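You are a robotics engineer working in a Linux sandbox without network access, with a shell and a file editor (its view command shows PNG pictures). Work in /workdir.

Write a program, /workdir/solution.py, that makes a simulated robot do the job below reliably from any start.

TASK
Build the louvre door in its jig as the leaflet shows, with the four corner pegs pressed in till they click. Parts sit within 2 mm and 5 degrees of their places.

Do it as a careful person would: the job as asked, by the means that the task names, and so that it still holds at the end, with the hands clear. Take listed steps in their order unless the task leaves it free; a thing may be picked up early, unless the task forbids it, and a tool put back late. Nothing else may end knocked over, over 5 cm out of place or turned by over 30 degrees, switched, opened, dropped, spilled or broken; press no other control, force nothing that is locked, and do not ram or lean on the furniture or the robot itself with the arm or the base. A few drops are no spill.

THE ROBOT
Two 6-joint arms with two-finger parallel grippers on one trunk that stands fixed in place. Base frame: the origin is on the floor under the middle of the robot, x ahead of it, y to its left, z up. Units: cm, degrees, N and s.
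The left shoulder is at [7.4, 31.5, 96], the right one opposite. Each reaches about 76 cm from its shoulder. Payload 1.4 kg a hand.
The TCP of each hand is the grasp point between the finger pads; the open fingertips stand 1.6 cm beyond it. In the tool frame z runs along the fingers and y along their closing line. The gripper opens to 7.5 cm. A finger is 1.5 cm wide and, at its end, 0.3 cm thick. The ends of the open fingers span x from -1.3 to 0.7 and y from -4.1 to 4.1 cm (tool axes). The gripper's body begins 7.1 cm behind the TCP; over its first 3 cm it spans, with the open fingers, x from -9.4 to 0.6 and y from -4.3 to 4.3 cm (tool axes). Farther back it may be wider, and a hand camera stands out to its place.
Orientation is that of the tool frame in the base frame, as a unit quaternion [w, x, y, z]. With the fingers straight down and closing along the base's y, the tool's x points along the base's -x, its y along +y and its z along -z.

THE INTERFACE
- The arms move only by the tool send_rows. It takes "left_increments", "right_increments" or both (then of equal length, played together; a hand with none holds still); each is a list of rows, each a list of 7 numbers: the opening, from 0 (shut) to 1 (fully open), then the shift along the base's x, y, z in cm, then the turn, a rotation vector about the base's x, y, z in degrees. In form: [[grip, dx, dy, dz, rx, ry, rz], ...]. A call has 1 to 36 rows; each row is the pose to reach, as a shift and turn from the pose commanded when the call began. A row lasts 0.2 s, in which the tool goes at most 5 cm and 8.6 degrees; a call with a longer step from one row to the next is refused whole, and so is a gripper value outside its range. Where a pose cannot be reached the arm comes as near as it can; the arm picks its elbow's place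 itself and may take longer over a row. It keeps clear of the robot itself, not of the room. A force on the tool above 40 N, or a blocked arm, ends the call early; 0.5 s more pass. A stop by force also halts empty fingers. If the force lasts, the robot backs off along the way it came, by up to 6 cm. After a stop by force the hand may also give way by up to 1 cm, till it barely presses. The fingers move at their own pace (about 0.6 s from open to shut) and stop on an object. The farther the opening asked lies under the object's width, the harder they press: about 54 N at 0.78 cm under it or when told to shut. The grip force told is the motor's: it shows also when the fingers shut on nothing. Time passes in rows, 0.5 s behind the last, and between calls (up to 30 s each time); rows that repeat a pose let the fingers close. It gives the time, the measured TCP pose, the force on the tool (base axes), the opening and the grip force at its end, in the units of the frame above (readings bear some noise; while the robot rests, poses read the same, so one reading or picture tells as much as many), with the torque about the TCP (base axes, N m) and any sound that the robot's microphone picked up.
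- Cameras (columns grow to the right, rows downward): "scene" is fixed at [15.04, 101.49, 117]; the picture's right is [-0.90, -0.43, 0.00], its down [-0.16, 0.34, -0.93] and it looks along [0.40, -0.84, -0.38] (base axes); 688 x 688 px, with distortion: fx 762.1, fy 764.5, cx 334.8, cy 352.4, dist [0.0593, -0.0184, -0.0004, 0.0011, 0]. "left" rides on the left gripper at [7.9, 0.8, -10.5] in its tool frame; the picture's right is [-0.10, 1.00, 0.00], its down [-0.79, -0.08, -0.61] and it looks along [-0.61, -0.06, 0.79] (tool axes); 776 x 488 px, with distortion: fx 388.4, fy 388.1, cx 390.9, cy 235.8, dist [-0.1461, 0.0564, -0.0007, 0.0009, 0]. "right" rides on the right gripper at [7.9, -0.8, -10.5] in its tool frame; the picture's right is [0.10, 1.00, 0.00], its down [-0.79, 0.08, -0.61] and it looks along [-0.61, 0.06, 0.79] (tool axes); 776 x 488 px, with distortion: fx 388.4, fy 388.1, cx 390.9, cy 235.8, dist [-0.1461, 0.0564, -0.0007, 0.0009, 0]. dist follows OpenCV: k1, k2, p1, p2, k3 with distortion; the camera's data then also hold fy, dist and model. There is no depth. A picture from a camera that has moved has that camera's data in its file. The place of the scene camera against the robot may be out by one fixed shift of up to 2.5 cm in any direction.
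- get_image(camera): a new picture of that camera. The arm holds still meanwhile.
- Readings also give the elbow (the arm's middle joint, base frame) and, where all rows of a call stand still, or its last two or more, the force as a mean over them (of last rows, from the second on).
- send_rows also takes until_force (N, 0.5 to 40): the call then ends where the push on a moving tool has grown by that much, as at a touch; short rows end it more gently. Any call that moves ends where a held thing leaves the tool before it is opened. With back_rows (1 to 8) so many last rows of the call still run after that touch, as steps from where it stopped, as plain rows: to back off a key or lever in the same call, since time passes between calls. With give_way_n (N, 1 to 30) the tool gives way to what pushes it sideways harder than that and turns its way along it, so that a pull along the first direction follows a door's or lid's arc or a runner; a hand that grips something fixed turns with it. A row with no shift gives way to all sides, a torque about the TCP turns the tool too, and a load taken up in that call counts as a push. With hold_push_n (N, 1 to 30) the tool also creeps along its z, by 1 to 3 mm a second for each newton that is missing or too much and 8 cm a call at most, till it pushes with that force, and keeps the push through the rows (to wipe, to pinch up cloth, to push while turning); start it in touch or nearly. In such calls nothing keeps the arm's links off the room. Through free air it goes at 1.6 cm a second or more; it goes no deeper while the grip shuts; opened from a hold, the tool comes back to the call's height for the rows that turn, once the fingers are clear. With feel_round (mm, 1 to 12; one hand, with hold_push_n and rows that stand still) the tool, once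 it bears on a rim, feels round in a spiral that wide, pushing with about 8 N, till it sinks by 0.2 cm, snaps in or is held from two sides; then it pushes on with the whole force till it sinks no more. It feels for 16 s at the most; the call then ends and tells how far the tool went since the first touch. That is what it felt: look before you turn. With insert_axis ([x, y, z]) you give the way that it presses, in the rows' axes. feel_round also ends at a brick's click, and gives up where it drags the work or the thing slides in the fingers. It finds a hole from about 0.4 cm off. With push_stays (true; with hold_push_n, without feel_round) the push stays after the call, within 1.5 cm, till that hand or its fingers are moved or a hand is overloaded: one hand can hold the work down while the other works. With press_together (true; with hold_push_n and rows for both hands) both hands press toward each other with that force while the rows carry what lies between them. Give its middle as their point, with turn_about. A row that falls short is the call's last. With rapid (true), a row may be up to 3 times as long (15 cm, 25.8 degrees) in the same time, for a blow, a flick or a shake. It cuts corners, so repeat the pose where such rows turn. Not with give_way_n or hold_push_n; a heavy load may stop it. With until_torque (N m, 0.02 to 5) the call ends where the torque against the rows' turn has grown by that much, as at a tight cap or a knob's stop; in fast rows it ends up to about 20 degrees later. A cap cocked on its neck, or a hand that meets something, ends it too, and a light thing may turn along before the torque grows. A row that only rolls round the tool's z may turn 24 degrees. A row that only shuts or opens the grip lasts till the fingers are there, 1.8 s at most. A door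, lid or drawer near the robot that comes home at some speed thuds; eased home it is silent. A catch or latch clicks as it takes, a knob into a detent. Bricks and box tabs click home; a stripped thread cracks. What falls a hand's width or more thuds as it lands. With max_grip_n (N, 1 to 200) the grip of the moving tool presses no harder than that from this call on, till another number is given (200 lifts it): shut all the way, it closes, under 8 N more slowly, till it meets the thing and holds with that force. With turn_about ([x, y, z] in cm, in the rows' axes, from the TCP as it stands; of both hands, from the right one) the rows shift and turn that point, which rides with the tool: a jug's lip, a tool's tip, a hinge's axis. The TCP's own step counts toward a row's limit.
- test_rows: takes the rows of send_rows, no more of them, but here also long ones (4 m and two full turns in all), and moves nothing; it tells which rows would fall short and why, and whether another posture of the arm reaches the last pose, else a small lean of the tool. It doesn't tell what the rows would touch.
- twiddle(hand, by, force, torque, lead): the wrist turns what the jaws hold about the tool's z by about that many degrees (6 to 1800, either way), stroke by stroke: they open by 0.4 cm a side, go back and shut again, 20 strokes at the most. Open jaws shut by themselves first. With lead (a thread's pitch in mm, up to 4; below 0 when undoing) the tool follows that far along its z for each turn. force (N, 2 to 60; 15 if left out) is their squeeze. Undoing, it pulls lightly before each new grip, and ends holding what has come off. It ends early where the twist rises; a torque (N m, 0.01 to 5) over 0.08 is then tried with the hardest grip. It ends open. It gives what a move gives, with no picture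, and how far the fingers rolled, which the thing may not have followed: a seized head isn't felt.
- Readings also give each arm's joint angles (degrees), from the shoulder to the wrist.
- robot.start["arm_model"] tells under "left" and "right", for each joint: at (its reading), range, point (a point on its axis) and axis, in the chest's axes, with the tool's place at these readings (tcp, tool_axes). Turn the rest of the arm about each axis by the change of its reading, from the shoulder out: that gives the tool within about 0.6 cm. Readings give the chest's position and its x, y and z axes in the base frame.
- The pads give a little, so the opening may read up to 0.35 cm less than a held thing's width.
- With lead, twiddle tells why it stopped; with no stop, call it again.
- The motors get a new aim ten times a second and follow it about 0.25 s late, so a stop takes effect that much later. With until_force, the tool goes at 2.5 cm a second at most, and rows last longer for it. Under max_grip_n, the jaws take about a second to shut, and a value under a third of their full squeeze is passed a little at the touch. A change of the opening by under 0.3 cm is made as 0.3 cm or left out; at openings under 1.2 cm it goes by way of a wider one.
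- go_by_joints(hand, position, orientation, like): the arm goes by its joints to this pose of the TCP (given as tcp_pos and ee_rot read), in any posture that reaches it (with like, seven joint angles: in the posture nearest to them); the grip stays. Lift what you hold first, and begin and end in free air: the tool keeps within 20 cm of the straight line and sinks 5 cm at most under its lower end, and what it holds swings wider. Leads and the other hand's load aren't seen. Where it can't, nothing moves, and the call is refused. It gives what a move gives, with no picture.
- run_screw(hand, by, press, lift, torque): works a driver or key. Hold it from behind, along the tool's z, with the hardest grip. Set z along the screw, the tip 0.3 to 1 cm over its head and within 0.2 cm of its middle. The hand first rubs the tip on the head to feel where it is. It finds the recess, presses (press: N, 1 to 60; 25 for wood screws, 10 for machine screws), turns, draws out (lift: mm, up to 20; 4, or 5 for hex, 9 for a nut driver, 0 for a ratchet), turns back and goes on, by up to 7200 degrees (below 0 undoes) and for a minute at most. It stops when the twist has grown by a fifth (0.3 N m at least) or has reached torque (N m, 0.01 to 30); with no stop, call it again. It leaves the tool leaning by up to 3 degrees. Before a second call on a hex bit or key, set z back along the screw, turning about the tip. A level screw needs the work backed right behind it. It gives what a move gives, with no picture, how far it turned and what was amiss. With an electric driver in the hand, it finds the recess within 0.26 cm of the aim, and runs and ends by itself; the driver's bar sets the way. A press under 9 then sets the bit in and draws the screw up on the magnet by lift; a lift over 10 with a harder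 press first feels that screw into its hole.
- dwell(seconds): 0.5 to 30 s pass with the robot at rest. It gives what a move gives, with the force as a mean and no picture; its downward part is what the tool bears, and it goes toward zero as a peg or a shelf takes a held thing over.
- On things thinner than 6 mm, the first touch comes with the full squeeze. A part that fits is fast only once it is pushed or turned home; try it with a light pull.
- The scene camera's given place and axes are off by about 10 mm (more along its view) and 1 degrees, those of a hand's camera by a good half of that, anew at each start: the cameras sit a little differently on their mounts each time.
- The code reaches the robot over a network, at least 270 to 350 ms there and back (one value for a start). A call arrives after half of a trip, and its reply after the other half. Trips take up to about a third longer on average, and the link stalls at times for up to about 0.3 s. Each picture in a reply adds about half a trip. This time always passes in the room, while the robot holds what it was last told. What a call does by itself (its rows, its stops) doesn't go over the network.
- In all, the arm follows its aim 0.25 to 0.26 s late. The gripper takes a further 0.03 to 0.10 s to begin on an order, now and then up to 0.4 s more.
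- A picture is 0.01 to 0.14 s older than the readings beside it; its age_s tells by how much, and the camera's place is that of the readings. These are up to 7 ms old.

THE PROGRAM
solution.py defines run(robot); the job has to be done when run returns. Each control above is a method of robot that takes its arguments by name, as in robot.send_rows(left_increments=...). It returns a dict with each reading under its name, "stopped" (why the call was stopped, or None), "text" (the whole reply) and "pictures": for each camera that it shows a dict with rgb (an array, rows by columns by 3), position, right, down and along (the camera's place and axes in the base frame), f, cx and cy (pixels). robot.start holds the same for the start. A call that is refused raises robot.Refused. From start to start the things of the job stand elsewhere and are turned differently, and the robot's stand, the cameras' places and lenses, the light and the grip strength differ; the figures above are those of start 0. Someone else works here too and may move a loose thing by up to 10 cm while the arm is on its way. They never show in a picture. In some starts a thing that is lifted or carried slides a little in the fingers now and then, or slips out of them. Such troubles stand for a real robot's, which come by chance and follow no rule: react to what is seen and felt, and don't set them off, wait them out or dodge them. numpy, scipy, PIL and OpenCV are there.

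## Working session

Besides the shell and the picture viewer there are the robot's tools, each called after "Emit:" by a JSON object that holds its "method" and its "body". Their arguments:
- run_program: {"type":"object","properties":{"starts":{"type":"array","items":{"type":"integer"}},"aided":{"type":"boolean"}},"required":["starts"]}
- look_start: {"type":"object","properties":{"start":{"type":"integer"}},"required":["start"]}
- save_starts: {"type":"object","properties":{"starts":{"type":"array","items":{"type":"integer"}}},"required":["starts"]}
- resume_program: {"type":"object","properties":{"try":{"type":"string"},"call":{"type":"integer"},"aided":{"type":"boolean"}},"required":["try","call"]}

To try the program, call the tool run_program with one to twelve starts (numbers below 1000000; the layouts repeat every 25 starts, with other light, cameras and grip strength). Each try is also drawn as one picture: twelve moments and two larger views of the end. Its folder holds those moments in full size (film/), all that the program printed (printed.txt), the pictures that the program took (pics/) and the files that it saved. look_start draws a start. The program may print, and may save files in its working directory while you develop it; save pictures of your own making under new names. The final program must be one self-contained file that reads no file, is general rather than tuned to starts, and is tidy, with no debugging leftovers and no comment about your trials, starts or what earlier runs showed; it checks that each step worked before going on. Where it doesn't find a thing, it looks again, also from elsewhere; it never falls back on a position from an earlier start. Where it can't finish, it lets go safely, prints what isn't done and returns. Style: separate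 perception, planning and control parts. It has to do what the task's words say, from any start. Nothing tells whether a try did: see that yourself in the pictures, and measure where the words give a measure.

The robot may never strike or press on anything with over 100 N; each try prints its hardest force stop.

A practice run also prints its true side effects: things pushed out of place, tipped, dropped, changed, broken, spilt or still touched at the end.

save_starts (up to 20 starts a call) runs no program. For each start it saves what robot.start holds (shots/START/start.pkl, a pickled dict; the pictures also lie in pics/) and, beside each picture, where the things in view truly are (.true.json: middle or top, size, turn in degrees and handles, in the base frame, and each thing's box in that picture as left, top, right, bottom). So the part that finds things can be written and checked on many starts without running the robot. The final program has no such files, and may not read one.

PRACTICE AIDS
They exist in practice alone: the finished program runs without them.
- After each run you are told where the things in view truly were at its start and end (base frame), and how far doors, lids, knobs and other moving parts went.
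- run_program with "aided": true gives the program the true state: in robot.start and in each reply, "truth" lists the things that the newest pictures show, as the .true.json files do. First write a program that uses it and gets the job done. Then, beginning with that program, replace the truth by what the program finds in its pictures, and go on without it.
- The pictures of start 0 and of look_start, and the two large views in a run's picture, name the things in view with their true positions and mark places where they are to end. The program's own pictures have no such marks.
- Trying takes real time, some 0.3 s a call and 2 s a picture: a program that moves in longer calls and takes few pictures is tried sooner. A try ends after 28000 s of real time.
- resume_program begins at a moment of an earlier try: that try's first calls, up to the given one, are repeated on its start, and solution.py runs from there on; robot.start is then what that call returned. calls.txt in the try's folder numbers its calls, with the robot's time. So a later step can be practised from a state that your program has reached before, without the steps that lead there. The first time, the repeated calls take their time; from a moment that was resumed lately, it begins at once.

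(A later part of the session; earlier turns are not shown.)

```bash
cd /workdir && cat src/i_scout.py
```

```text
# ======================================================================================
# Control: both arms, and looking round with them
# ======================================================================================

class Rig:
    """The two arms over the bench; only one of them works at a time."""

    def __init__(self, robot):
        self.scene = Scene(Calibration())
        self.arms = {hand: Arm(robot, hand, self.scene.calibration) for hand in HANDS}
        self.busy = set(HANDS)

    def carried(self, hand):
        load = self.scene.load
        return load.points if load and load.hand == hand else None

    def go(self, hand, tool, opening=NARROW):
        """Bring a hand to this pose, with the other one out of the way."""
        self.park(OTHER[hand])
        self.busy.add(hand)
        self.arms[hand].travel(tool, self.scene.obstacles(), self.carried(hand), opening)
        return self.arms[hand]

    def park(self, hand):
        if hand in self.busy:
            tool = shift(26, 48 * SIDE[hand], 96) @ pointing(20 * SIDE[hand], 10)
            self.arms[hand].travel(tool, self.scene.obstacles(), self.carried(hand), NARROW)
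            self.busy.remove(hand)

    def look_at(self, hand, target, distance, yaw, pitch=0.0, roll=0.0):
        obstacles = self.scene.obstacles()
        for tool in viewpoints(target, distance, yaw, pitch, roll):
            if tool[2, 3] > 81 and joint_room(backward(hand, tool)) > 0 and self.arms[hand].reaches(tool) \
                    and clearance(tool, NARROW, obstacles, self.carried(hand)) > 2.5:
                return self.go(hand, tool).look()
        raise Trouble("no place to look from")


# How each kind of part is laid out for the job: the kinds that look alike, their rolls, the heights of their tops.
LAID_OUT = {
    "right": [((RAIL, LEFT_STILE, RIGHT_STILE), (0,), (77.7, 76.8)), ((TRAY,), (0,), (75.9,))],
    "left": [((STRIP,), (0, 180, 40, -40), (76.9, 76, 75)), ((SLAT,), (0,), (77.7,))],
}
# Where to look for them: the place from the jig, the distance, yaw and pitch.
STATIONS = {
    "right": ((-15, -22, 34, 0), (0, -22, 34, 0), (14, -22, 34, 0, 10), (14, -45, 34, 0, 10),
              (0, -45, 34, 0), (-15, -45, 34, 0), (0, -36, 32, 80), (0, -22, 28, 80, 10)),
    "left": ((-10, 32, 34, 0), (6, 32, 34, 0), (0, 44, 32, -80), (0, 25, 30, -80)),
}


PEG_STATIONS = ((-15, -27, 26, 0), (-4, -27, 26, 0), (7, -27, 26, 0), (17, -27, 26, 0, 10), (17, -48, 26, 0, 10),
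                (7, -48, 26, 0), (-4, -48, 26, 0), (-15, -48, 26, 0), (-14, -40, 26, 80), (-14, -24, 26, 80))


class Scout:
    """Finds things by looking round with the hands' cameras."""

    def __init__(self, rig):
        self.rig, self.scene = rig, rig.scene
        self.first_jig, self.lost_at = None, {}

    def calibrate(self):
        """Find the cameras on the hands, the jig, and the errors of both arms."""
        for hand, arm in self.rig.arms.items():
            wide = (arm.robot.start["pictures"][hand], arm.width)
            self.rig.park(hand)
            arm.find_camera([wide, (arm.look().picture, arm.width)])
        self.find_jig()
        self.scene.keep_off_leaflet()
        for hand in ("right", "left"):
            side = SIDE[hand]
            for x, y, distance, yaw, pitch, roll in ((-4, 0, 30, -25, 10, 0), (-5, 4, 27, -90, 10, -20), (4, 4, 25, -85, 20, 30),
                                                     (-3, 0, 26, 10, 30, 0), (-8, 6, 24, 40, -5, 0)):
                target = self.scene.jig[:3, 3] + (x, y * side, 0)
                view = self.rig.look_at(hand, target, distance, yaw * side, pitch, roll * side)
                jig = self.scene.sight_jig(view)
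                if jig is None:
                    self.find_jig(hand)
                else:
                    self.scene.weigh_corners(view, jig)
        if self.scene.red_at_foot < 0:
            self.scene.calibration.state[-1] += 180
        self.first_jig = self.scene.jig

    def find_jig(self, hand=None):
        """Look for the jig from high up: with this hand where it last was, then all over the bench's middle."""
        places = [(hand, *self.scene.jig[:2, 3] - (3, 0))] if hand else []
        for by, x, y in places + [("right", 44, 2), ("left", 40, 10), ("right", 32, -10), ("left", 52, 20), ("right", 52, -15)]:
            view = self.rig.look_at(by, (x, y, JIG_FLOOR), 36, -25 * SIDE[by], 5)
            if self.scene.find_jig(view, [self.scene.jig] if hand else []) is not None:
                return
        raise Trouble("the jig was not found")

    def sight_jig(self, view, least_share=0.5):
        """The jig's pose as this picture shows it; if it isn't there, it is looked for and the step has to begin anew."""
        jig = self.scene.sight_jig(view, least_share)
        if jig is None:
            self.find_jig(view.hand)
            raise Trouble("the jig had to be found anew")
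        return jig

    def pictures(self, hand, stations):
        views = []
        for x, y, *how in stations:
            with contextlib.suppress(Trouble):
                views.append(self.rig.look_at(hand, (max(x, 26 if abs(how[1]) < 45 else 20), y, 76), *how))
        return views

    def survey(self, hand):
        """Note the parts that lie on this hand's side of the jig."""
        x0, y0 = self.first_jig[:2, 3]
        views = self.pictures(hand, [(x0 + x, y0 + y, *how) for x, y, *how in STATIONS[hand]])
        for kinds, rolls, heights in LAID_OUT[hand]:
            self.scene.discover(views, kinds, rolls, heights)

    def survey_pegs(self):
        """Pegs are small and have the bench's colour: look from low down, and closely at whatever may be one."""
        x0, y0 = self.first_jig[:2, 3]
        views = self.pictures("right", [(x0 + x, y0 + y, *how) for x, y, *how in PEG_STATIONS])
        checked, missing = [], self.scene.missing(PEG)
        for guess in self.scene.best_of(self.scene.candidates(views, (PEG,), (0,), (75.4,))):
            if guess.looks and guess.merit > -8 and len(checked) < missing + 3 and not any(map(guess.overlaps, checked)):
                part = Part(PEG, guess.pose, spread(0.3, 0.3, 0.4, 0.01, 9, 6))
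                close = self.pictures("right", [(*guess.pose[:2, 3], 19, yaw, -5) for yaw in (-15, 60)])
                self.scene.follow(part, close, self.scene.obstacles())
                LOG("   peg?", guess.pose[:3, 3], round(guess.share, 2), guess.looks, round(guess.merit), "->", part.pose[:3, 3], round(part.share, 2), part.looks, [v.number for v in close])  # dev
                checked.append(part)
        for part in self.scene.best_of(checked):
            if part.share > PEG.least_share:
                self.scene.add(part)

    def survey_anew(self, kind):
        """Forget where the loose parts of this kind were seen, and look for them again."""
        self.scene.parts = [part for part in self.scene.parts if part.kind is not kind]
        if kind is PEG:
            self.survey_pegs()
        else:
            self.survey("left" if kind in (SLAT, STRIP) else "right")
        if kind in self.lost_at and not self.scene.known(kind):
            self.search(kind, self.lost_at[kind])

    def search(self, kind, near):
        """Look for a part of this kind round the place where it last was; it may lie in any way, on anything."""
        x, y = self.lost_at[kind] = near[:2]
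        hand = HANDS[int(y < 0)]
        for stations in (((0, 0, 30, 0), (0, 0, 28, -70 * SIDE[hand], 10), (0, 0, 24, -30 * SIDE[hand], 15)),
                         ((-9, 9, 30, 0), (9, 9, 30, 0), (9, -9, 30, 0), (-9, -9, 30, 0), (0, 0, 36, 20 * SIDE[hand]))):
            views = self.pictures(hand, [(x + dx, y + dy, *how) for dx, dy, *how in stations])
            if self.scene.discover_stray(views, kind):
                return
```

```bash
cd /workdir && cat src/d_perception.py
```

```text
# ======================================================================================
# Perception: pictures and the fitting of shapes to their edges
# ======================================================================================

ANGLE_BINS = 12
BENCH_AREA = (6, -78), (82, 82)


def picture_pose(picture):
    left, _, right = np.linalg.svd(np.array([picture["right"], picture["down"], picture["along"]]).T)
    return pose(picture["position"], left @ right)


def sample(image, pixels):
    """Bilinear values of an image at pixels given as rows x columns x 2."""
    pixels = pixels.astype(np.float32)
    return cv2.remap(image, pixels[..., 0], pixels[..., 1], cv2.INTER_LINEAR, borderMode=cv2.BORDER_REPLICATE)


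def edge_distances(slope_x, slope_y, strength):
    """For each edge direction, every pixel's distance from the nearest such edge, in quarters of a pixel."""
    channel = (slope_x ** 2 + slope_y ** 2).argmax(2)[..., None]
    dx, dy = (np.take_along_axis(slope, channel, 2)[..., 0] for slope in (slope_x, slope_y))
    edges = cv2.Canny((dx * 16).astype(np.int16), (dy * 16).astype(np.int16), 8 * strength, 16 * strength,
                      L2gradient=True) > 0
    angle = np.arctan2(dy, dx) % np.pi * (ANGLE_BINS / np.pi)
    half = ANGLE_BINS / 2
    gaps = ((~edges | (np.abs((angle - k + half) % ANGLE_BINS - half) > 1)).astype(np.uint8) for k in range(ANGLE_BINS))
    return np.stack([cv2.convertScaleAbs(cv2.distanceTransform(gap, cv2.DIST_L2, 3), alpha=4) for gap in gaps])


def without_cast(image):
    """The picture with colours such that the gripper's body, at its lower edge, has its usual warm black."""
    body = np.median(image[400:440, 230:540].reshape(-1, 3), 0) + 1
    gains = np.clip(np.array([1.16, 1, 0.86]) * body[1] / body, 0.75, 1.3).astype(np.float32)
    return (255 - 255 * (1 - image.clip(0, 255) / 255) ** gains).astype(np.uint8)


def angle_bin(along):
    return np.round(np.arctan2(along[..., 0], -along[..., 1]) % np.pi * (ANGLE_BINS / np.pi)).astype(int) % ANGLE_BINS


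class View:
    """One picture of a hand camera, with the camera's pose and the part that the gripper leaves free."""

    def __init__(self, picture, tool, mount, opening=None, hand=None, reading=None):
        self.picture, self.rgb = picture, picture["rgb"]
        self.height, self.width = self.rgb.shape[:2]
        self.focal = np.array([picture["f"], picture["fy"]])
        self.centre = np.array([picture["cx"], picture["cy"]])
        self.dist = np.array(picture["dist"], float)
        self.tool, self.mount, self.hand, self.reading = tool, mount, hand, reading
        smooth = cv2.GaussianBlur(self.rgb.astype(np.float32), (0, 0), 0.7)
        self.slope_x = cv2.Sobel(smooth, -1, 1, 0, ksize=3) / 8
        self.slope_y = cv2.Sobel(smooth, -1, 0, 1, ksize=3) / 8
        self.balanced = without_cast(smooth)
        self.free = self.clear_of_gripper(opening)
        self.doubt = self._distances = None

    @property
    def camera(self):
        return self.tool @ self.mount

    def in_common(self, other):
        """This picture with only the edges that the other one shows, too: those of what rides with the camera."""
        view = copy.copy(self)
        weaker = (other.slope_x ** 2 + other.slope_y ** 2 - self.slope_x ** 2 - self.slope_y ** 2).sum(2, keepdims=True) < 0
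        view.slope_x, view.slope_y = np.where(weaker, other.slope_x, self.slope_x), np.where(weaker, other.slope_y, self.slope_y)
        view._distances = None
        return view

    def edge_distance(self, bins, rows, columns):
        if self._distances is None:
            grain = np.median(np.abs(self.slope_x).max(2))
            self._distances = edge_distances(self.slope_x, self.slope_y, np.clip(4.5 * grain, 3.0, 6.0))
        return self._distances[bins, rows, columns] / 4

    def clear_of_gripper(self, opening):
        covered = np.zeros((self.height, self.width), np.uint8)
        for piece in gripper_pieces(opening) if opening is not None else ():
            pixels = self.project(apply(inverse(self.mount), piece))
            cv2.fillConvexPoly(covered, cv2.convexHull(pixels.round().astype(np.int32)), 1)
        covered[[0, -1]] = covered[:, [0, -1]] = 1
        return cv2.dilate(covered, np.ones((7, 7))) == 0

    def project(self, points):
        """Pixels of points given in the camera's frame."""
        depth = np.maximum(points[..., 2], 0.5)
        x, y = points[..., 0] / depth, points[..., 1] / depth
        k1, k2, p1, p2, k3 = self.dist
        r = np.minimum(x * x + y * y, 2.5)
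        gain = 1 + r * (k1 + r * (k2 + r * k3))
        return np.stack([x * gain + 2 * p1 * x * y + p2 * (r + 2 * x * x),
                         y * gain + p1 * (r + 2 * y * y) + 2 * p2 * x * y], -1) * self.focal + self.centre

    def pixels(self, points):
        """Pixels of points given in the base frame."""
        return self.project(apply(inverse(self.camera), points))

    def indices(self, pixels):
        return (pixels[..., 1].round().clip(0, self.height - 1).astype(int),
                pixels[..., 0].round().clip(0, self.width - 1).astype(int))

    def shows(self, points):
        return self.free[self.indices(self.pixels(points))] & (apply(inverse(self.camera), points)[..., 2] > 3)

    def colours(self, points):
        return self.balanced[self.indices(self.pixels(points))].astype(float)


class Sighting:
    """A shape's pose as fitted in one picture."""

    def __init__(self, place, information, cov, seen, hits):
        self.pose, self.information, self.cov = place, information, cov
        self.seen, self.hits = seen, hits
        self.count = int(hits.sum())
        self.share = self.count / max(len(seen), 1)

    @property
    def merit(self):
        return self.count - 0.6 * (len(self.seen) - self.count)


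def visible_edges(view, shape, place, others):
    """The shape's edge samples that nothing hides, with their pixels and their directions in the picture."""
    to_camera = inverse(view.camera) @ place
    eye = inverse(to_camera)[:3, 3]
    points, tangents = shape.edges(eye)
    inside = apply(to_camera, points)
    pixels = view.project(inside)
    along = view.project(apply(to_camera, points + 0.02 * tangents)) - pixels
    length = np.linalg.norm(along, axis=1)
    seen = np.flatnonzero((inside[:, 2] > 3) & (length * inside[:, 2] > 0.005 * view.focal[0]))
    blocks = shape.blocks if others is None else shape.blocks + others.moved(inverse(place))
    seen = seen[~blocks.hide(points[seen], eye)]
    return seen, points[seen], pixels[seen], along[seen] / length[seen, None]


def search_pose(views, shape, place, cov, others=None, rounds=10, tries=300):
    """Annealed random search for the pose at which the shape's edges lie on edges of the pictures."""
    outlines = []
    for view in views:
        _, points, pixels, along = visible_edges(view, shape, place, others)
        keep = RANDOM.permutation(np.flatnonzero((np.abs(pixels - view.centre) < view.centre + 40).all(1)))[:220]
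        outlines += [(view, points[keep], angle_bin(along[keep]))] if len(keep) >= 8 else []
    if not outlines:
        return place
    stiffness, mean, scatter, blur = np.linalg.inv(cov), np.zeros(6), cov, None
    for step in range(rounds):
        twists = RANDOM.multivariate_normal(mean, scatter, tries * (4 if step == 0 else 1))
        twists[0] = mean
        turns = Rotation.from_rotvec(np.radians(twists[:, 3:])).as_matrix().transpose(0, 2, 1)
        score = -0.5 * ((twists @ stiffness) * twists).sum(1)
        for view, points, bins in outlines:
            pixels = view.project(apply(inverse(view.camera) @ place, points @ turns + twists[:, None, :3]))
            blur = blur or np.clip(np.median(pixels.std(0)) / 3, 1.5, 8)
            rows, columns = view.indices(pixels)
            match = 1 / (1 + (view.edge_distance(bins, rows, columns) / blur) ** 2) - 0.45
            score += (match * view.free[rows, columns]).sum(1)
        best = twists[np.argsort(-score)[:tries // 10]]
        mean, scatter = best[:8].mean(0), 1.1 * np.cov(best.T) + 1e-4 * cov
        blur = max(1.2 if len(views) == 1 else 2.5, 0.8 * blur)
    return place @ from_twist(best[0])


def edge_peaks(view, pixels, along, reach):
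    """Offsets and strengths of the picture's edges across each sample."""
    normals = np.c_[-along[:, 1], along[:, 0]]
    steps = np.arange(-reach - 1, reach + 2.0)
    lines = pixels[:, None] + steps[None, :, None] * normals[:, None]
    dx, dy = (sum(sample(slope, lines + aside * along[:, None]) for aside in (-1.5, 0, 1.5)) / 3
              for slope in (view.slope_x, view.slope_y))
    across = np.linalg.norm(dx * normals[:, :1, None] + dy * normals[:, 1:, None], axis=2)
    askew = np.linalg.norm(dx * along[:, :1, None] + dy * along[:, 1:, None], axis=2)[:, 1:-1]
    before, here, after = across[:, :-2], across[:, 1:-1], across[:, 2:]
    peak = (here > before) & (here >= after) & (here > 3) & (askew < 0.45 * here)
    offsets = steps[1:-1] + np.where(peak, 0.5 * (before - after) / np.minimum(before - 2 * here + after, -1e-6), 0)
    return normals, offsets, np.where(peak, here, 0)


def refine_pose(view, shape, place, guess, cov, others=None, reaches=(4, 3)):
    """Robust least squares on the edges near the shape's outline, held to the guess by its covariance."""
    stiffness, to_view = np.linalg.inv(cov), inverse(view.camera)
    nudges = [from_twist(step) for step in np.eye(6) * 0.01]
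    for reach in reaches:
        seen, points, pixels, along = visible_edges(view, shape, place, others)
        free = view.free[view.indices(pixels)]
        seen, points, pixels, along = seen[free], points[free], pixels[free], along[free]
        if len(seen) < 6:
            return Sighting(place, np.zeros((6, 6)), cov, seen, np.zeros(len(seen), bool))
        normals, offsets, strengths = edge_peaks(view, pixels, along, reach)
        rows = np.arange(len(seen))

        def across(at):
            return ((view.project(apply(to_view @ at, points)) - pixels) * normals).sum(1)

        slopes = np.stack([across(place @ nudge) for nudge in nudges], 1) / 0.01
        for width in np.maximum(reach * np.array([0.6, 0.45, 0.35, 0.28, 0.25]), 0.7):
            now = across(place)
            appeal = np.sqrt(strengths) * np.exp(-0.5 * ((offsets - now[:, None]) / (1.5 * width)) ** 2)
            chosen = appeal.argmax(1)
            found, miss = appeal[rows, chosen] > 1e-3, offsets[rows, chosen] - now
            weights = found / (1 + (miss / width) ** 2) ** 2
            information = slopes.T @ (slopes * weights[:, None])
            pull = slopes.T @ (weights * miss) - stiffness @ to_twist(inverse(guess) @ place)
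            place = place @ from_twist(np.linalg.solve(information + stiffness, pull))
    return Sighting(place, information, np.linalg.inv(information + stiffness), seen, found & (np.abs(miss) < 1.3))


def locate(view, shape, guess, cov, others=None, searches=2, enough=None):
    """The best fit of a shape near a guess; cov is the guess's covariance in the shape's own frame.

    With `enough`, the search is repeated for a while till the picture shows that share of the edges.
    """
    def worth(fit):
        away = to_twist(inverse(guess) @ fit.pose)
        return fit.merit - 0.5 * away @ np.linalg.solve(cov, away)

    best = refine_pose(view, shape, guess, guess, cov, others)
    for count in range(searches if enough is None else 8 * searches):
        if count >= searches and best.share > enough:
            break
        start = search_pose([view], shape, guess, cov, others)
        reaches = (4, 3) if count < searches else (12, 8, 5, 3)
        best = max(best, refine_pose(view, shape, start, guess, cov, others, reaches), key=worth)
    return best


def locate_either(view, shape, guess, narrow, wide, others=None, handicap=5):
    """Fit with the narrow covariance, unless the wide one gives a clearly better fit; tells whether it did."""
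    near, far = (locate(view, shape, guess, cov, others, enough=0.55) for cov in (narrow, wide))
    LOG(f"      either {near.count} {near.share:.2f} {far.count} {far.share:.2f} gain {far.merit - near.merit:.0f}", to_twist(inverse(guess) @ far.pose))  # dev
    return (far, True) if far.merit > near.merit + handicap + 0.1 * far.count else (near, False)


def propose(views, half_sizes, has_colour, height):
    """Flat poses, best first, at which a rectangle at this height matches the pictures' edges and colour."""
    length, width = half_sizes
    cell = 0.5 if width > 5 else 0.25 if length > 5 else 0.15
    middles = np.array([view.camera[:2, 3] + 22 * view.camera[:2, 2] for view in views])
    low, high = np.maximum(middles.min(0) - 36, BENCH_AREA[0]), np.minimum(middles.max(0) + 36, BENCH_AREA[1])
    ground = np.stack([*np.meshgrid(*map(np.arange, low, high, (cell, cell)), [height], indexing="ij")], -1)[:, :, 0]
    layers, weights = np.zeros((ANGLE_BINS + 1, *ground.shape[:2]), np.float32), 0.0
    for view in views:
        pixels, away = view.pixels(ground), np.linalg.norm(ground - view.camera[:3, 3], axis=2)
        weight = view.shows(ground) * ((view.camera[2, 3] - height) / away) ** 2
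        rows, columns = view.indices(pixels)
        per_x, per_y = np.gradient(pixels, axis=(0, 1))
        for k, angle in enumerate(np.arange(ANGLE_BINS) * np.pi / ANGLE_BINS):
            gap = view.edge_distance(angle_bin(per_x * np.cos(angle) + per_y * np.sin(angle)), rows, columns)
            layers[k] += weight * (1 / (1 + (gap * away / view.focal[0] / (1.4 * cell)) ** 2) - 0.4)
        layers[-1] += weight * np.where(has_colour(view.balanced[rows, columns].astype(np.float32)), 0.2, -1.0)
        weights = weights + weight
    margin = int(np.hypot(length, width) / cell) + 2
    layers = np.pad((layers / np.maximum(weights, 0.3)).astype(np.float32), ((0, 0), (margin,) * 2, (margin,) * 2))
    outline, inside = rectangle(length, width, 3 * cell)
    best, best_yaw = np.zeros(ground.shape[:2], np.float32), np.zeros(ground.shape[:2])
    for yaw in np.arange(0, 180, 100 * cell / length):
        along = outline.tangents @ rot(z=yaw).T
        bins = np.round(np.arctan2(along[:, 1], along[:, 0]) * ANGLE_BINS / np.pi).astype(int) % ANGLE_BINS
        places = np.round(np.vstack([outline.points, inside]) @ rot(z=yaw).T / cell).astype(int) + margin
        score = np.zeros_like(best)
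        for k, (x, y, _) in zip(np.r_[bins, [-1] * len(inside)], places):
            score += layers[k, x:x + len(best), y:y + best.shape[1]]
        best_yaw[score > best] = yaw
        np.maximum(best, score, out=best)
    best /= 0.6 * len(outline.points) + 0.2 * len(inside)
    while best.max() > 0.15:
        peak = np.unravel_index(best.argmax(), best.shape)
        found = pose(ground[peak], rot(z=best_yaw[peak]))
        best[(np.abs(apply(inverse(found), ground)[..., :2]) < (length, max(width, 0.8))).all(2)] = 0
        yield found


def rectangle(length, width, spacing):
    """The outline of a rectangle with these half sizes, and some points within it."""
    outline = Shape()
    for e in BOTH:
        outline.line((-length, e * width, 0), (length, e * width, 0), max(7, int(1.3 * length / spacing)))
        outline.line((e * length, -width, 0), (e * length, width, 0), max(3, int(1.3 * width / spacing)))
    along = np.linspace(-0.85, 0.85, max(6, int(length / spacing)))
    return outline, np.c_[along * length, np.resize([0.45, -0.45], len(along)) * width, 0 * along]
```

```bash
cd /workdir && cat src/e_parts.py src/k_job.py
```

```text
# ======================================================================================
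# The parts and their seats
# ======================================================================================

def is_jig_green(rgb):
    return (rgb[..., 1] > rgb[..., 0] - 4) & (rgb[..., 1] > 60)


def is_pale_wood(rgb):
    return (rgb[..., 0] > 110) & (rgb[..., 1] > 0.68 * rgb[..., 0])


def is_brown_wood(rgb):
    return (rgb[..., 0] > 40) & (rgb[..., 1] < 0.86 * rgb[..., 0]) & (rgb[..., 2] > 0.25 * rgb[..., 0])


def is_any_wood(rgb):
    return is_pale_wood(rgb) | is_brown_wood(rgb)


def is_jig_or_door(rgb):
    return is_jig_green(rgb) | is_any_wood(rgb)


def is_dark_wood(rgb):
    return (rgb[..., 0] < 210) & (rgb[..., 1] < 0.74 * rgb[..., 0]) & (rgb[..., 2] > 0.2 * rgb[..., 0])


@dataclasses.dataclass(eq=False)
class Kind:
    """A sort of part."""

    name: str
    count: int
    shape: Shape
    size: tuple             # half sizes
    has_colour: object
    symmetries: list        # the turns that leave it as it is
    askew: tuple            # how far it may be off a level rest: height, roll, pitch
    least_share: float      # of its edges that the pictures must show
    grip_depth: float = 0   # of the fingertips under its top
    grip_offset: float = 0  # from its middle toward the camera, so that an end is in view

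    @property
    def lies(self):
        """The ways in which it may lie: rolls about its length that look alike from above, and the height of its top."""
        if self is PEG:
            return [((0,), 0.5)]
        if self is STRIP:
            return [((0, 180, 38, -38), 1.5), ((90, -90), 3.4)]
        return [((0,), 2.6), ((90,), 0.6)] if self is SLAT else [((0, 180), 2.8), ((90, -90), 3.6)]

    @property
    def corners(self):
        return np.array(list(itertools.product(BOTH, BOTH, BOTH))) * self.size

    def coloured(self, view, place, others):
        """The share of the points on the part's top that have its colour."""
        length, width, _ = np.minimum(self.size, 9)
        along = np.linspace(-0.8, 0.8, 12) * length
        points = apply(place, np.c_[along, np.resize([0.3, -0.3], 12) * width, 0 * along])
        points[:, 2] += 0.85 / np.max(np.abs(place[2, :3]) / self.size) if self is not PEG else 0.15
        points = points[view.shows(points) & ~others.hide(points, view.camera[:3, 3])]
        return min(1.0, self.has_colour(view.colours(points)).mean() / 0.8) if len(points) else 1.0


AS_IT_IS, END_FOR_END = [np.eye(4)], [np.eye(4), turn(z=180)]
ANY_WAY = END_FOR_END + [turn(x=180), turn(y=180)]
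ROUND = [end @ turn(x=angle) for end in END_FOR_END for angle in range(0, 360, 10)]

LEFT_STILE = Kind("left stile", 1, stile_shape(1), (14.5, 1.8, 1.4), is_pale_wood, AS_IT_IS, (0.25, 2, 2), 0.7, 1.7, 2.5)
RIGHT_STILE = Kind("right stile", 1, stile_shape(-1), (14.5, 1.8, 1.4), is_pale_wood, AS_IT_IS, (0.25, 2, 2), 0.7, 1.7, 2.5)
RAIL = Kind("rail", 2, rail_shape(), (11.5, 1.8, 1.4), is_pale_wood, END_FOR_END, (0.25, 2, 2), 0.7, 1.7, 4.5)
PEG = Kind("peg", 4, PegShape(), (1.5, 0.49, 0.49), is_dark_wood, ROUND, (0.35, 0.01, 7), 0.48, 0.95, 0.0)
SLAT = Kind("slat", 10, slat_shape(), (8.65, 0.31, 1.3), is_pale_wood, ANY_WAY, (0.25, 3, 1), 0.55, 1.2, 3.0)
STRIP = Kind("cover strip", 2, strip_shape(), (10.8, 1.7, 0.42), is_brown_wood, END_FOR_END, (0.4, 8, 3), 0.6, 0.75, 4.5)
TRAY = Kind("tray", 1, tray_shape(), (9.5, 1.18, 0.5), is_any_wood, AS_IT_IS, (0.2, 0.5, 0.5), 0.55)


class Part:
    """A loose part: its pose in the base frame, how sure that is, and how well the pictures bore it out."""

    def __init__(self, kind, place, cov):
        self.kind, self.pose, self.cov = kind, place, cov
        self.hits = self.seen = self.looks = 0
        self.sought = False

    @property
    def blocks(self):
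        return self.kind.shape.blocks.moved(self.pose)

    @property
    def spine(self):
        return apply(self.pose, np.outer(np.linspace(-0.9, 0.9, 9), (self.kind.size[0], 0, 0)))

    @property
    def way_out(self):
        """A slat that stands in slots is drawn out along them."""
        edgewise = self.pose[:3, 2] * np.sign(self.pose[2, 2])
        return edgewise if self.kind is SLAT and edgewise[2] > 0.6 else UP

    @property
    def share(self):
        return self.hits / max(self.seen, 1)

    @property
    def merit(self):
        return self.hits - 0.8 * (self.seen - self.hits)

    def overlaps(self, other):
        """Whether this is only another reading of the other part, at much the same place."""
        lifts = np.outer(np.arange(-2, 2.1, 0.5), (0, 0, 1))
        body = Blocks([other.pose], [other.kind.size])
        return np.mean(np.min([body.distance(self.spine + lift) for lift in lifts], 0) < (1.2 if self.kind is SLAT else 0.3)) > 0.3


# How a part is led into its seat: one end goes in first and finds its stop, then the rest follows.
# Each station gives the shift along and across the part, the height, the dip of the first end, the roll and the yaw.
LEAD_IN = {
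    "stile": [(-0.45, -0.4, 2.4, 3.2, 0, 0), (-0.45, -0.4, 1.05, 3.2, 0, 0), (0.6, -0.4, 1.0, 3.2, 0, 0),
              (0.55, -0.4, 0.35, 0, 0, 0), (0.3, 0.7, 0.3, 0, 0, 0), (0.1, 0.6, -0.6, 0, 0, 0), (0, 0.3, -0.8, 0, 0, 0)],
    "rail": [(-0.35, -0.5, 2.7, 4, 8, 0), (-0.35, -0.5, 1.45, 4, 8, 0), (0.7, -0.5, 1.35, 4, 8, 0), (0.7, -0.5, 0.8, 0, 8, 0),
             (0.4, 0.5, 0.6, 0, 2, 0), (0.2, 0.4, -0.6, 0, 0, 0), (-0.2, 0, -1.2, 0, -1, 0), (0, 0, -1.2, 0, 0, 0)],
    "peg": [(-0.3, 0, 1.6, 32, 0, 0), (-0.3, 0, 0.6, 32, 0, 0), (0.6, 0, 0.55, 32, 0, 0), (0.5, 0, 0.4, 16, 0, 0),
            (0.3, 0, 0.2, 0, 0, 0), (0, 0, -0.3, 0, 0, 0)],
    "slat": [(-0.3, 0.27, 4.5, 7, 0, -0.6), (-0.3, 0.27, 3.0, 7, 0, -0.6), (0.7, 0.2, 2.4, 7, 0, -0.6),
             (1.0, 0.2, 1.6, 1, 0, -0.6), (0.7, 0.15, 0.8, -0.5, 0, -0.4), (0.1, 0.05, -0.5, 0, 0, 0)],
    "strip": [(0, -0.4, 1.9, 0, 18, 0), (0, -0.4, 0.55, 0, 18, 0), (0, 0.4, 0.45, 0, 18, 0), (0, 0.3, 0.2, 0, 9, 0),
              (0, 0.15, -0.1, 0, 0, 0), (0, 0, -1.0, 0, 0, 0)],
}


class Seat:
    """A part's place in the jig's frame, with the parts that guide it there and the side on which it has a stop."""

    def __init__(self, name, kind, nominal, lead_in, guides=(), stop_side=1):
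        self.name, self.kind, self.nominal = name, kind, nominal
        self.lead_in, self.guides, self.stop_side = lead_in, guides, stop_side
        self.grip_depth = kind.grip_depth
        self.taken, self.done, self.presses = None, False, 0

    def stations(self, tool):
        """The tool's poses on the way in, for a tool that has this pose once the part is home."""
        if self.kind is PEG:
            lean = tool[:3, 2] + 0.1 * tool[:3, 0]
            foot = shift(*self.pose[:3, 3] - (0, 0, PegShape.HALF)) @ turn(z=np.degrees(np.arctan2(lean[1], lean[0])))
        else:
            foot = self.pose @ shift(z=self.kind.shape.points[:, 2].min())
        side = self.stop_side
        return np.array([foot @ shift(along, side * across, height) @ turn(y=dip, z=yaw) @ turn(x=-side * roll)
                         for along, across, height, dip, roll, yaw in self.lead_in]) @ inverse(foot) @ tool

    @property
    def pose(self):
        """Where the part belongs, given where its guides have come to lie."""
        moves = [to_twist(inverse(self.nominal) @ level(guide.taken @ inverse(guide.nominal), 0) @ self.nominal)
                 for guide in self.guides]
        return self.nominal @ from_twist(np.mean(moves, 0)) if moves else self.nominal

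    @property
    def poses(self):
        return [self.pose @ symmetry for symmetry in self.kind.symmetries]

    @property
    def way_out(self):
        return UP if self.kind is PEG else self.pose[:3, 2]

    def height_of(self, place):
        """How far a part with this pose stands out of the seat; being aside counts, too."""
        home = self.turned_like(self.pose, place)
        marks = np.outer(BOTH, (1.5, 0, 0)) if self.kind is PEG else self.kind.corners
        offsets = apply(place, marks) - apply(home, marks)
        heights = offsets @ self.way_out
        return max(heights.max(), np.linalg.norm(offsets - np.outer(heights, self.way_out), axis=1).max() - 0.35)

    def note(self, place):
        """A part with this pose has been seen to sit here."""
        place = self.turned_like(place, self.nominal)
        self.taken = place if self.kind in (PEG, SLAT) else level(place, self.nominal[2, 3])

    def turned_like(self, seat_pose, place):
        """The one among the equal poses in this seat that is nearest to the given pose."""
        return max((seat_pose @ symmetry for symmetry in self.kind.symmetries),
                   key=lambda option: np.sum(option[:3, :3] * place[:3, :3]))


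def leaflet_steps():
    """The seats, step by step."""
    sides, ends = {"left": 1, "right": -1}, {"far": 1, "near": -1}
    stiles = [Seat(f"{side} stile", kind, shift(0, 9.7 * sides[side], 1.4), LEAD_IN["stile"], (), sides[side])
              for side, kind in zip(sides, (LEFT_STILE, RIGHT_STILE))]
    rails = [Seat(f"{end} rail", RAIL, shift(12.7 * ends[end], 0, 1.4) @ turn(z=90), LEAD_IN["rail"], stiles, ends[end])
             for end in ends]
    pegs = [Seat(f"{end} {side} peg", PEG, shift(12.7 * ends[end], 9.7 * sides[side], 3.6) @ turn(y=90), LEAD_IN["peg"], [rail])
            for end, rail in zip(ends, rails) for side in sides]
    slats = [Seat(f"slat {k + 1}", SLAT, shift(9 - 2 * k, 0, 1.65) @ turn(y=-SLANT) @ turn(z=90), LEAD_IN["slat"], stiles)
             for k in (9, *range(9))]
    slats[0].grip_depth = 0.8  # a finger that went deeper would be wedged between this slat and the rail
    strips = [Seat(f"{side} cover strip", STRIP, shift(0, 9.7 * sides[side], DOOR_TOP + 0.42), LEAD_IN["strip"], [stile])
              for side, stile in zip(sides, stiles)]
    return stiles, rails, pegs, slats, strips


# ======================================================================================
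# The job
# ======================================================================================

class Job:
    def __init__(self, robot):
        self.rig = Rig(robot)
        self.scene, self.scout = self.rig.scene, Scout(self.rig)
        self.handler = Handler(self.rig, self.scout)

    def keep_jig_in_reach(self, seat):
        goal = working_place(self.scene, self.scout.first_jig, seat)
        if jig_miss(self.scene.jig, goal) > 1.6:
            self.handler.shift_jig(goal)

    def fetch(self, seat):
        """Take up a part for this seat."""
        plan = plan_next(self.scene, seat)
        if plan is None:
            self.scout.survey_anew(seat.kind)
            plan = plan_next(self.scene, seat)
        if plan is None:
            raise Trouble(f"there is no {seat.kind.name} in reach")
        LOG("==", seat.name, plan.hand, "cost", round(plan.cost, 1), "to seat" if plan.seat else "to hand" if plan.target is None else "to rest", plan.part.pose[:3, 3], "roll", plan.roll, "held", plan.held[:3, 3], plan.held[:3, 0])  # dev
        self.handler.pick(plan)

    def looks_at(self, seat, view):
        """This picture, if any, and then more of them from round the seat; a slat must not be seen edge-on."""
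        hand = view.hand if view else HANDS[int((self.scene.jig @ seat.pose)[1, 3] < 0)]
        yield from [view] if view and seat.kind is not SLAT else []
        for yaw, pitch in ((-65, -8), (-110, 0), (-40, -15)) if seat.kind is SLAT else ((-40, 15), (-85, 15), (0, 15)):
            yield self.rig.look_at(hand, (self.scene.jig @ seat.pose)[:3, 3], 20 if seat.kind is PEG else 26, yaw * SIDE[hand], pitch)

    def inspect(self, seat, first_view=None):
        """See how the part in this seat sits; one that has gone astray counts as loose again."""
        scene, kind, amiss = self.scene, seat.kind, []
        for view in self.looks_at(seat, first_view):
            jig = scene.sight_jig(view) if view is first_view else self.scout.sight_jig(view)
            fit = None if jig is None else scene.sight_in_seat(view, jig, seat)
            LOG(f"  RESULT {seat.name} v{view.number}", fit and (fit.count, round(fit.share, 2), to_twist(inverse(seat.turned_like(seat.nominal, fit.pose)) @ fit.pose), round(seat.height_of(fit.pose), 2)))  # dev
            if fit and seat.height_of(fit.pose) < 0.25:
                return seat.note(fit.pose)
            amiss += [fit] if fit else []
            if len(amiss) > 1 and amiss[0].share + amiss[1].share > 1.4:
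                break
        seat.taken, seat.presses = None, 0
        if not amiss:
            raise Lost(kind, (scene.jig @ seat.pose)[:3, 3])
        fit = max(amiss, key=lambda fit: fit.merit)
        scene.add(Part(kind, scene.jig @ fit.pose, fit.cov))
        raise Trouble(f"the {seat.name} does not sit right")

    def advance(self, seat, sure):
        """Do the next thing that this seat needs."""
        self.keep_jig_in_reach(seat)
        if seat.taken is None:
            if self.scene.load is None:
                self.fetch(seat)
            if self.scene.load.target is None:
                self.handler.hand_over(seat)
            elif self.scene.load.seat is None:
                self.handler.relay(sure)
            else:
                self.inspect(seat, self.handler.insert(sure))
                seat.done = seat.kind is not PEG
        elif seat.kind is PEG:
            view, clicked = self.handler.press(seat.taken[:3, 3] + (0, 0, PegShape.HALF))
            seat.presses += 1
            self.inspect(seat, view)
            seat.done = clicked or seat.presses > 1 and seat.taken[2, 3] < 2.2
        else:
            self.inspect(seat)
            seat.done = True

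    def fill(self, seat):
        """Work on this seat till its part is home; what goes wrong is cleared up and tried anew."""
        troubles = 0
        for _ in range(20):
            if seat.done:
                return
            try:
                try:
                    self.advance(seat, sure=troubles > 0)
                except Trouble:
                    if self.scene.load:
                        self.handler.check_load()
                    raise
            except Lost as lost:
                LOG("LOST", lost, lost.near)  # dev
                self.scout.search(lost.kind, lost.near)
            except Trouble as trouble:
                LOG("TROUBLE", trouble)  # dev
                troubles += 1
                if troubles > 5:
                    raise
        raise Trouble(f"the {seat.name} is not in")

    def review(self, step):
        """Look over the parts of a step once more; those that this picture does not bear out count as not done."""
        scene = self.scene
        hand = min(self.rig.busy, default="left")
        view = self.rig.look_at(hand, scene.jig[:3, 3] - (2, 0, 0), 32, -20 * SIDE[hand], 10)
        jig = scene.sight_jig(view)
        for seat in step:
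            fit = None if jig is None else scene.sight_in_seat(view, jig, seat)
            LOG(f"  review {seat.name} v{view.number}", fit and (fit.count, round(fit.share, 2), round(seat.height_of(fit.pose), 2)))  # dev
            seat.done = fit is not None and seat.height_of(fit.pose) < 0.3

    def build(self):
        if self.scout.first_jig is None:  # dev
            self.scout.calibrate()
            for hand in ("right", "left"):
                self.scout.survey(hand)
        for step in self.scene.steps:
            if all(seat.done for seat in step) and step is not self.scene.steps[-1]: continue  # dev
            for seat in step:
                if not seat.done: checkpoint(self)  # dev
                self.fill(seat)
            if step[0].kind is not PEG:
                self.review(step)
                for seat in step:
                    self.fill(seat)

    def finish(self):
        """Put down what is still held, and take the hands away."""
        with contextlib.suppress(Trouble):
            if self.scene.load:
                self.handler.put_back()
        with contextlib.suppress(Trouble):
            if self.scene.load:
                self.handler.lay_down(spare_place(self.scene, self.scene.load))
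        for hand in HANDS:
            with contextlib.suppress(Trouble):
                self.rig.park(hand)


def run(robot):
    job = Job(robot)
    try:
        job.build()
    except Trouble as trouble:
        print(f"Stopped: {trouble}.")
    finally:
        job.finish()
    undone = [seat.name for seat in job.scene.seats if not seat.done]
    print("Not done: " + ", ".join(undone) if undone else "The louvre door is built.")
```

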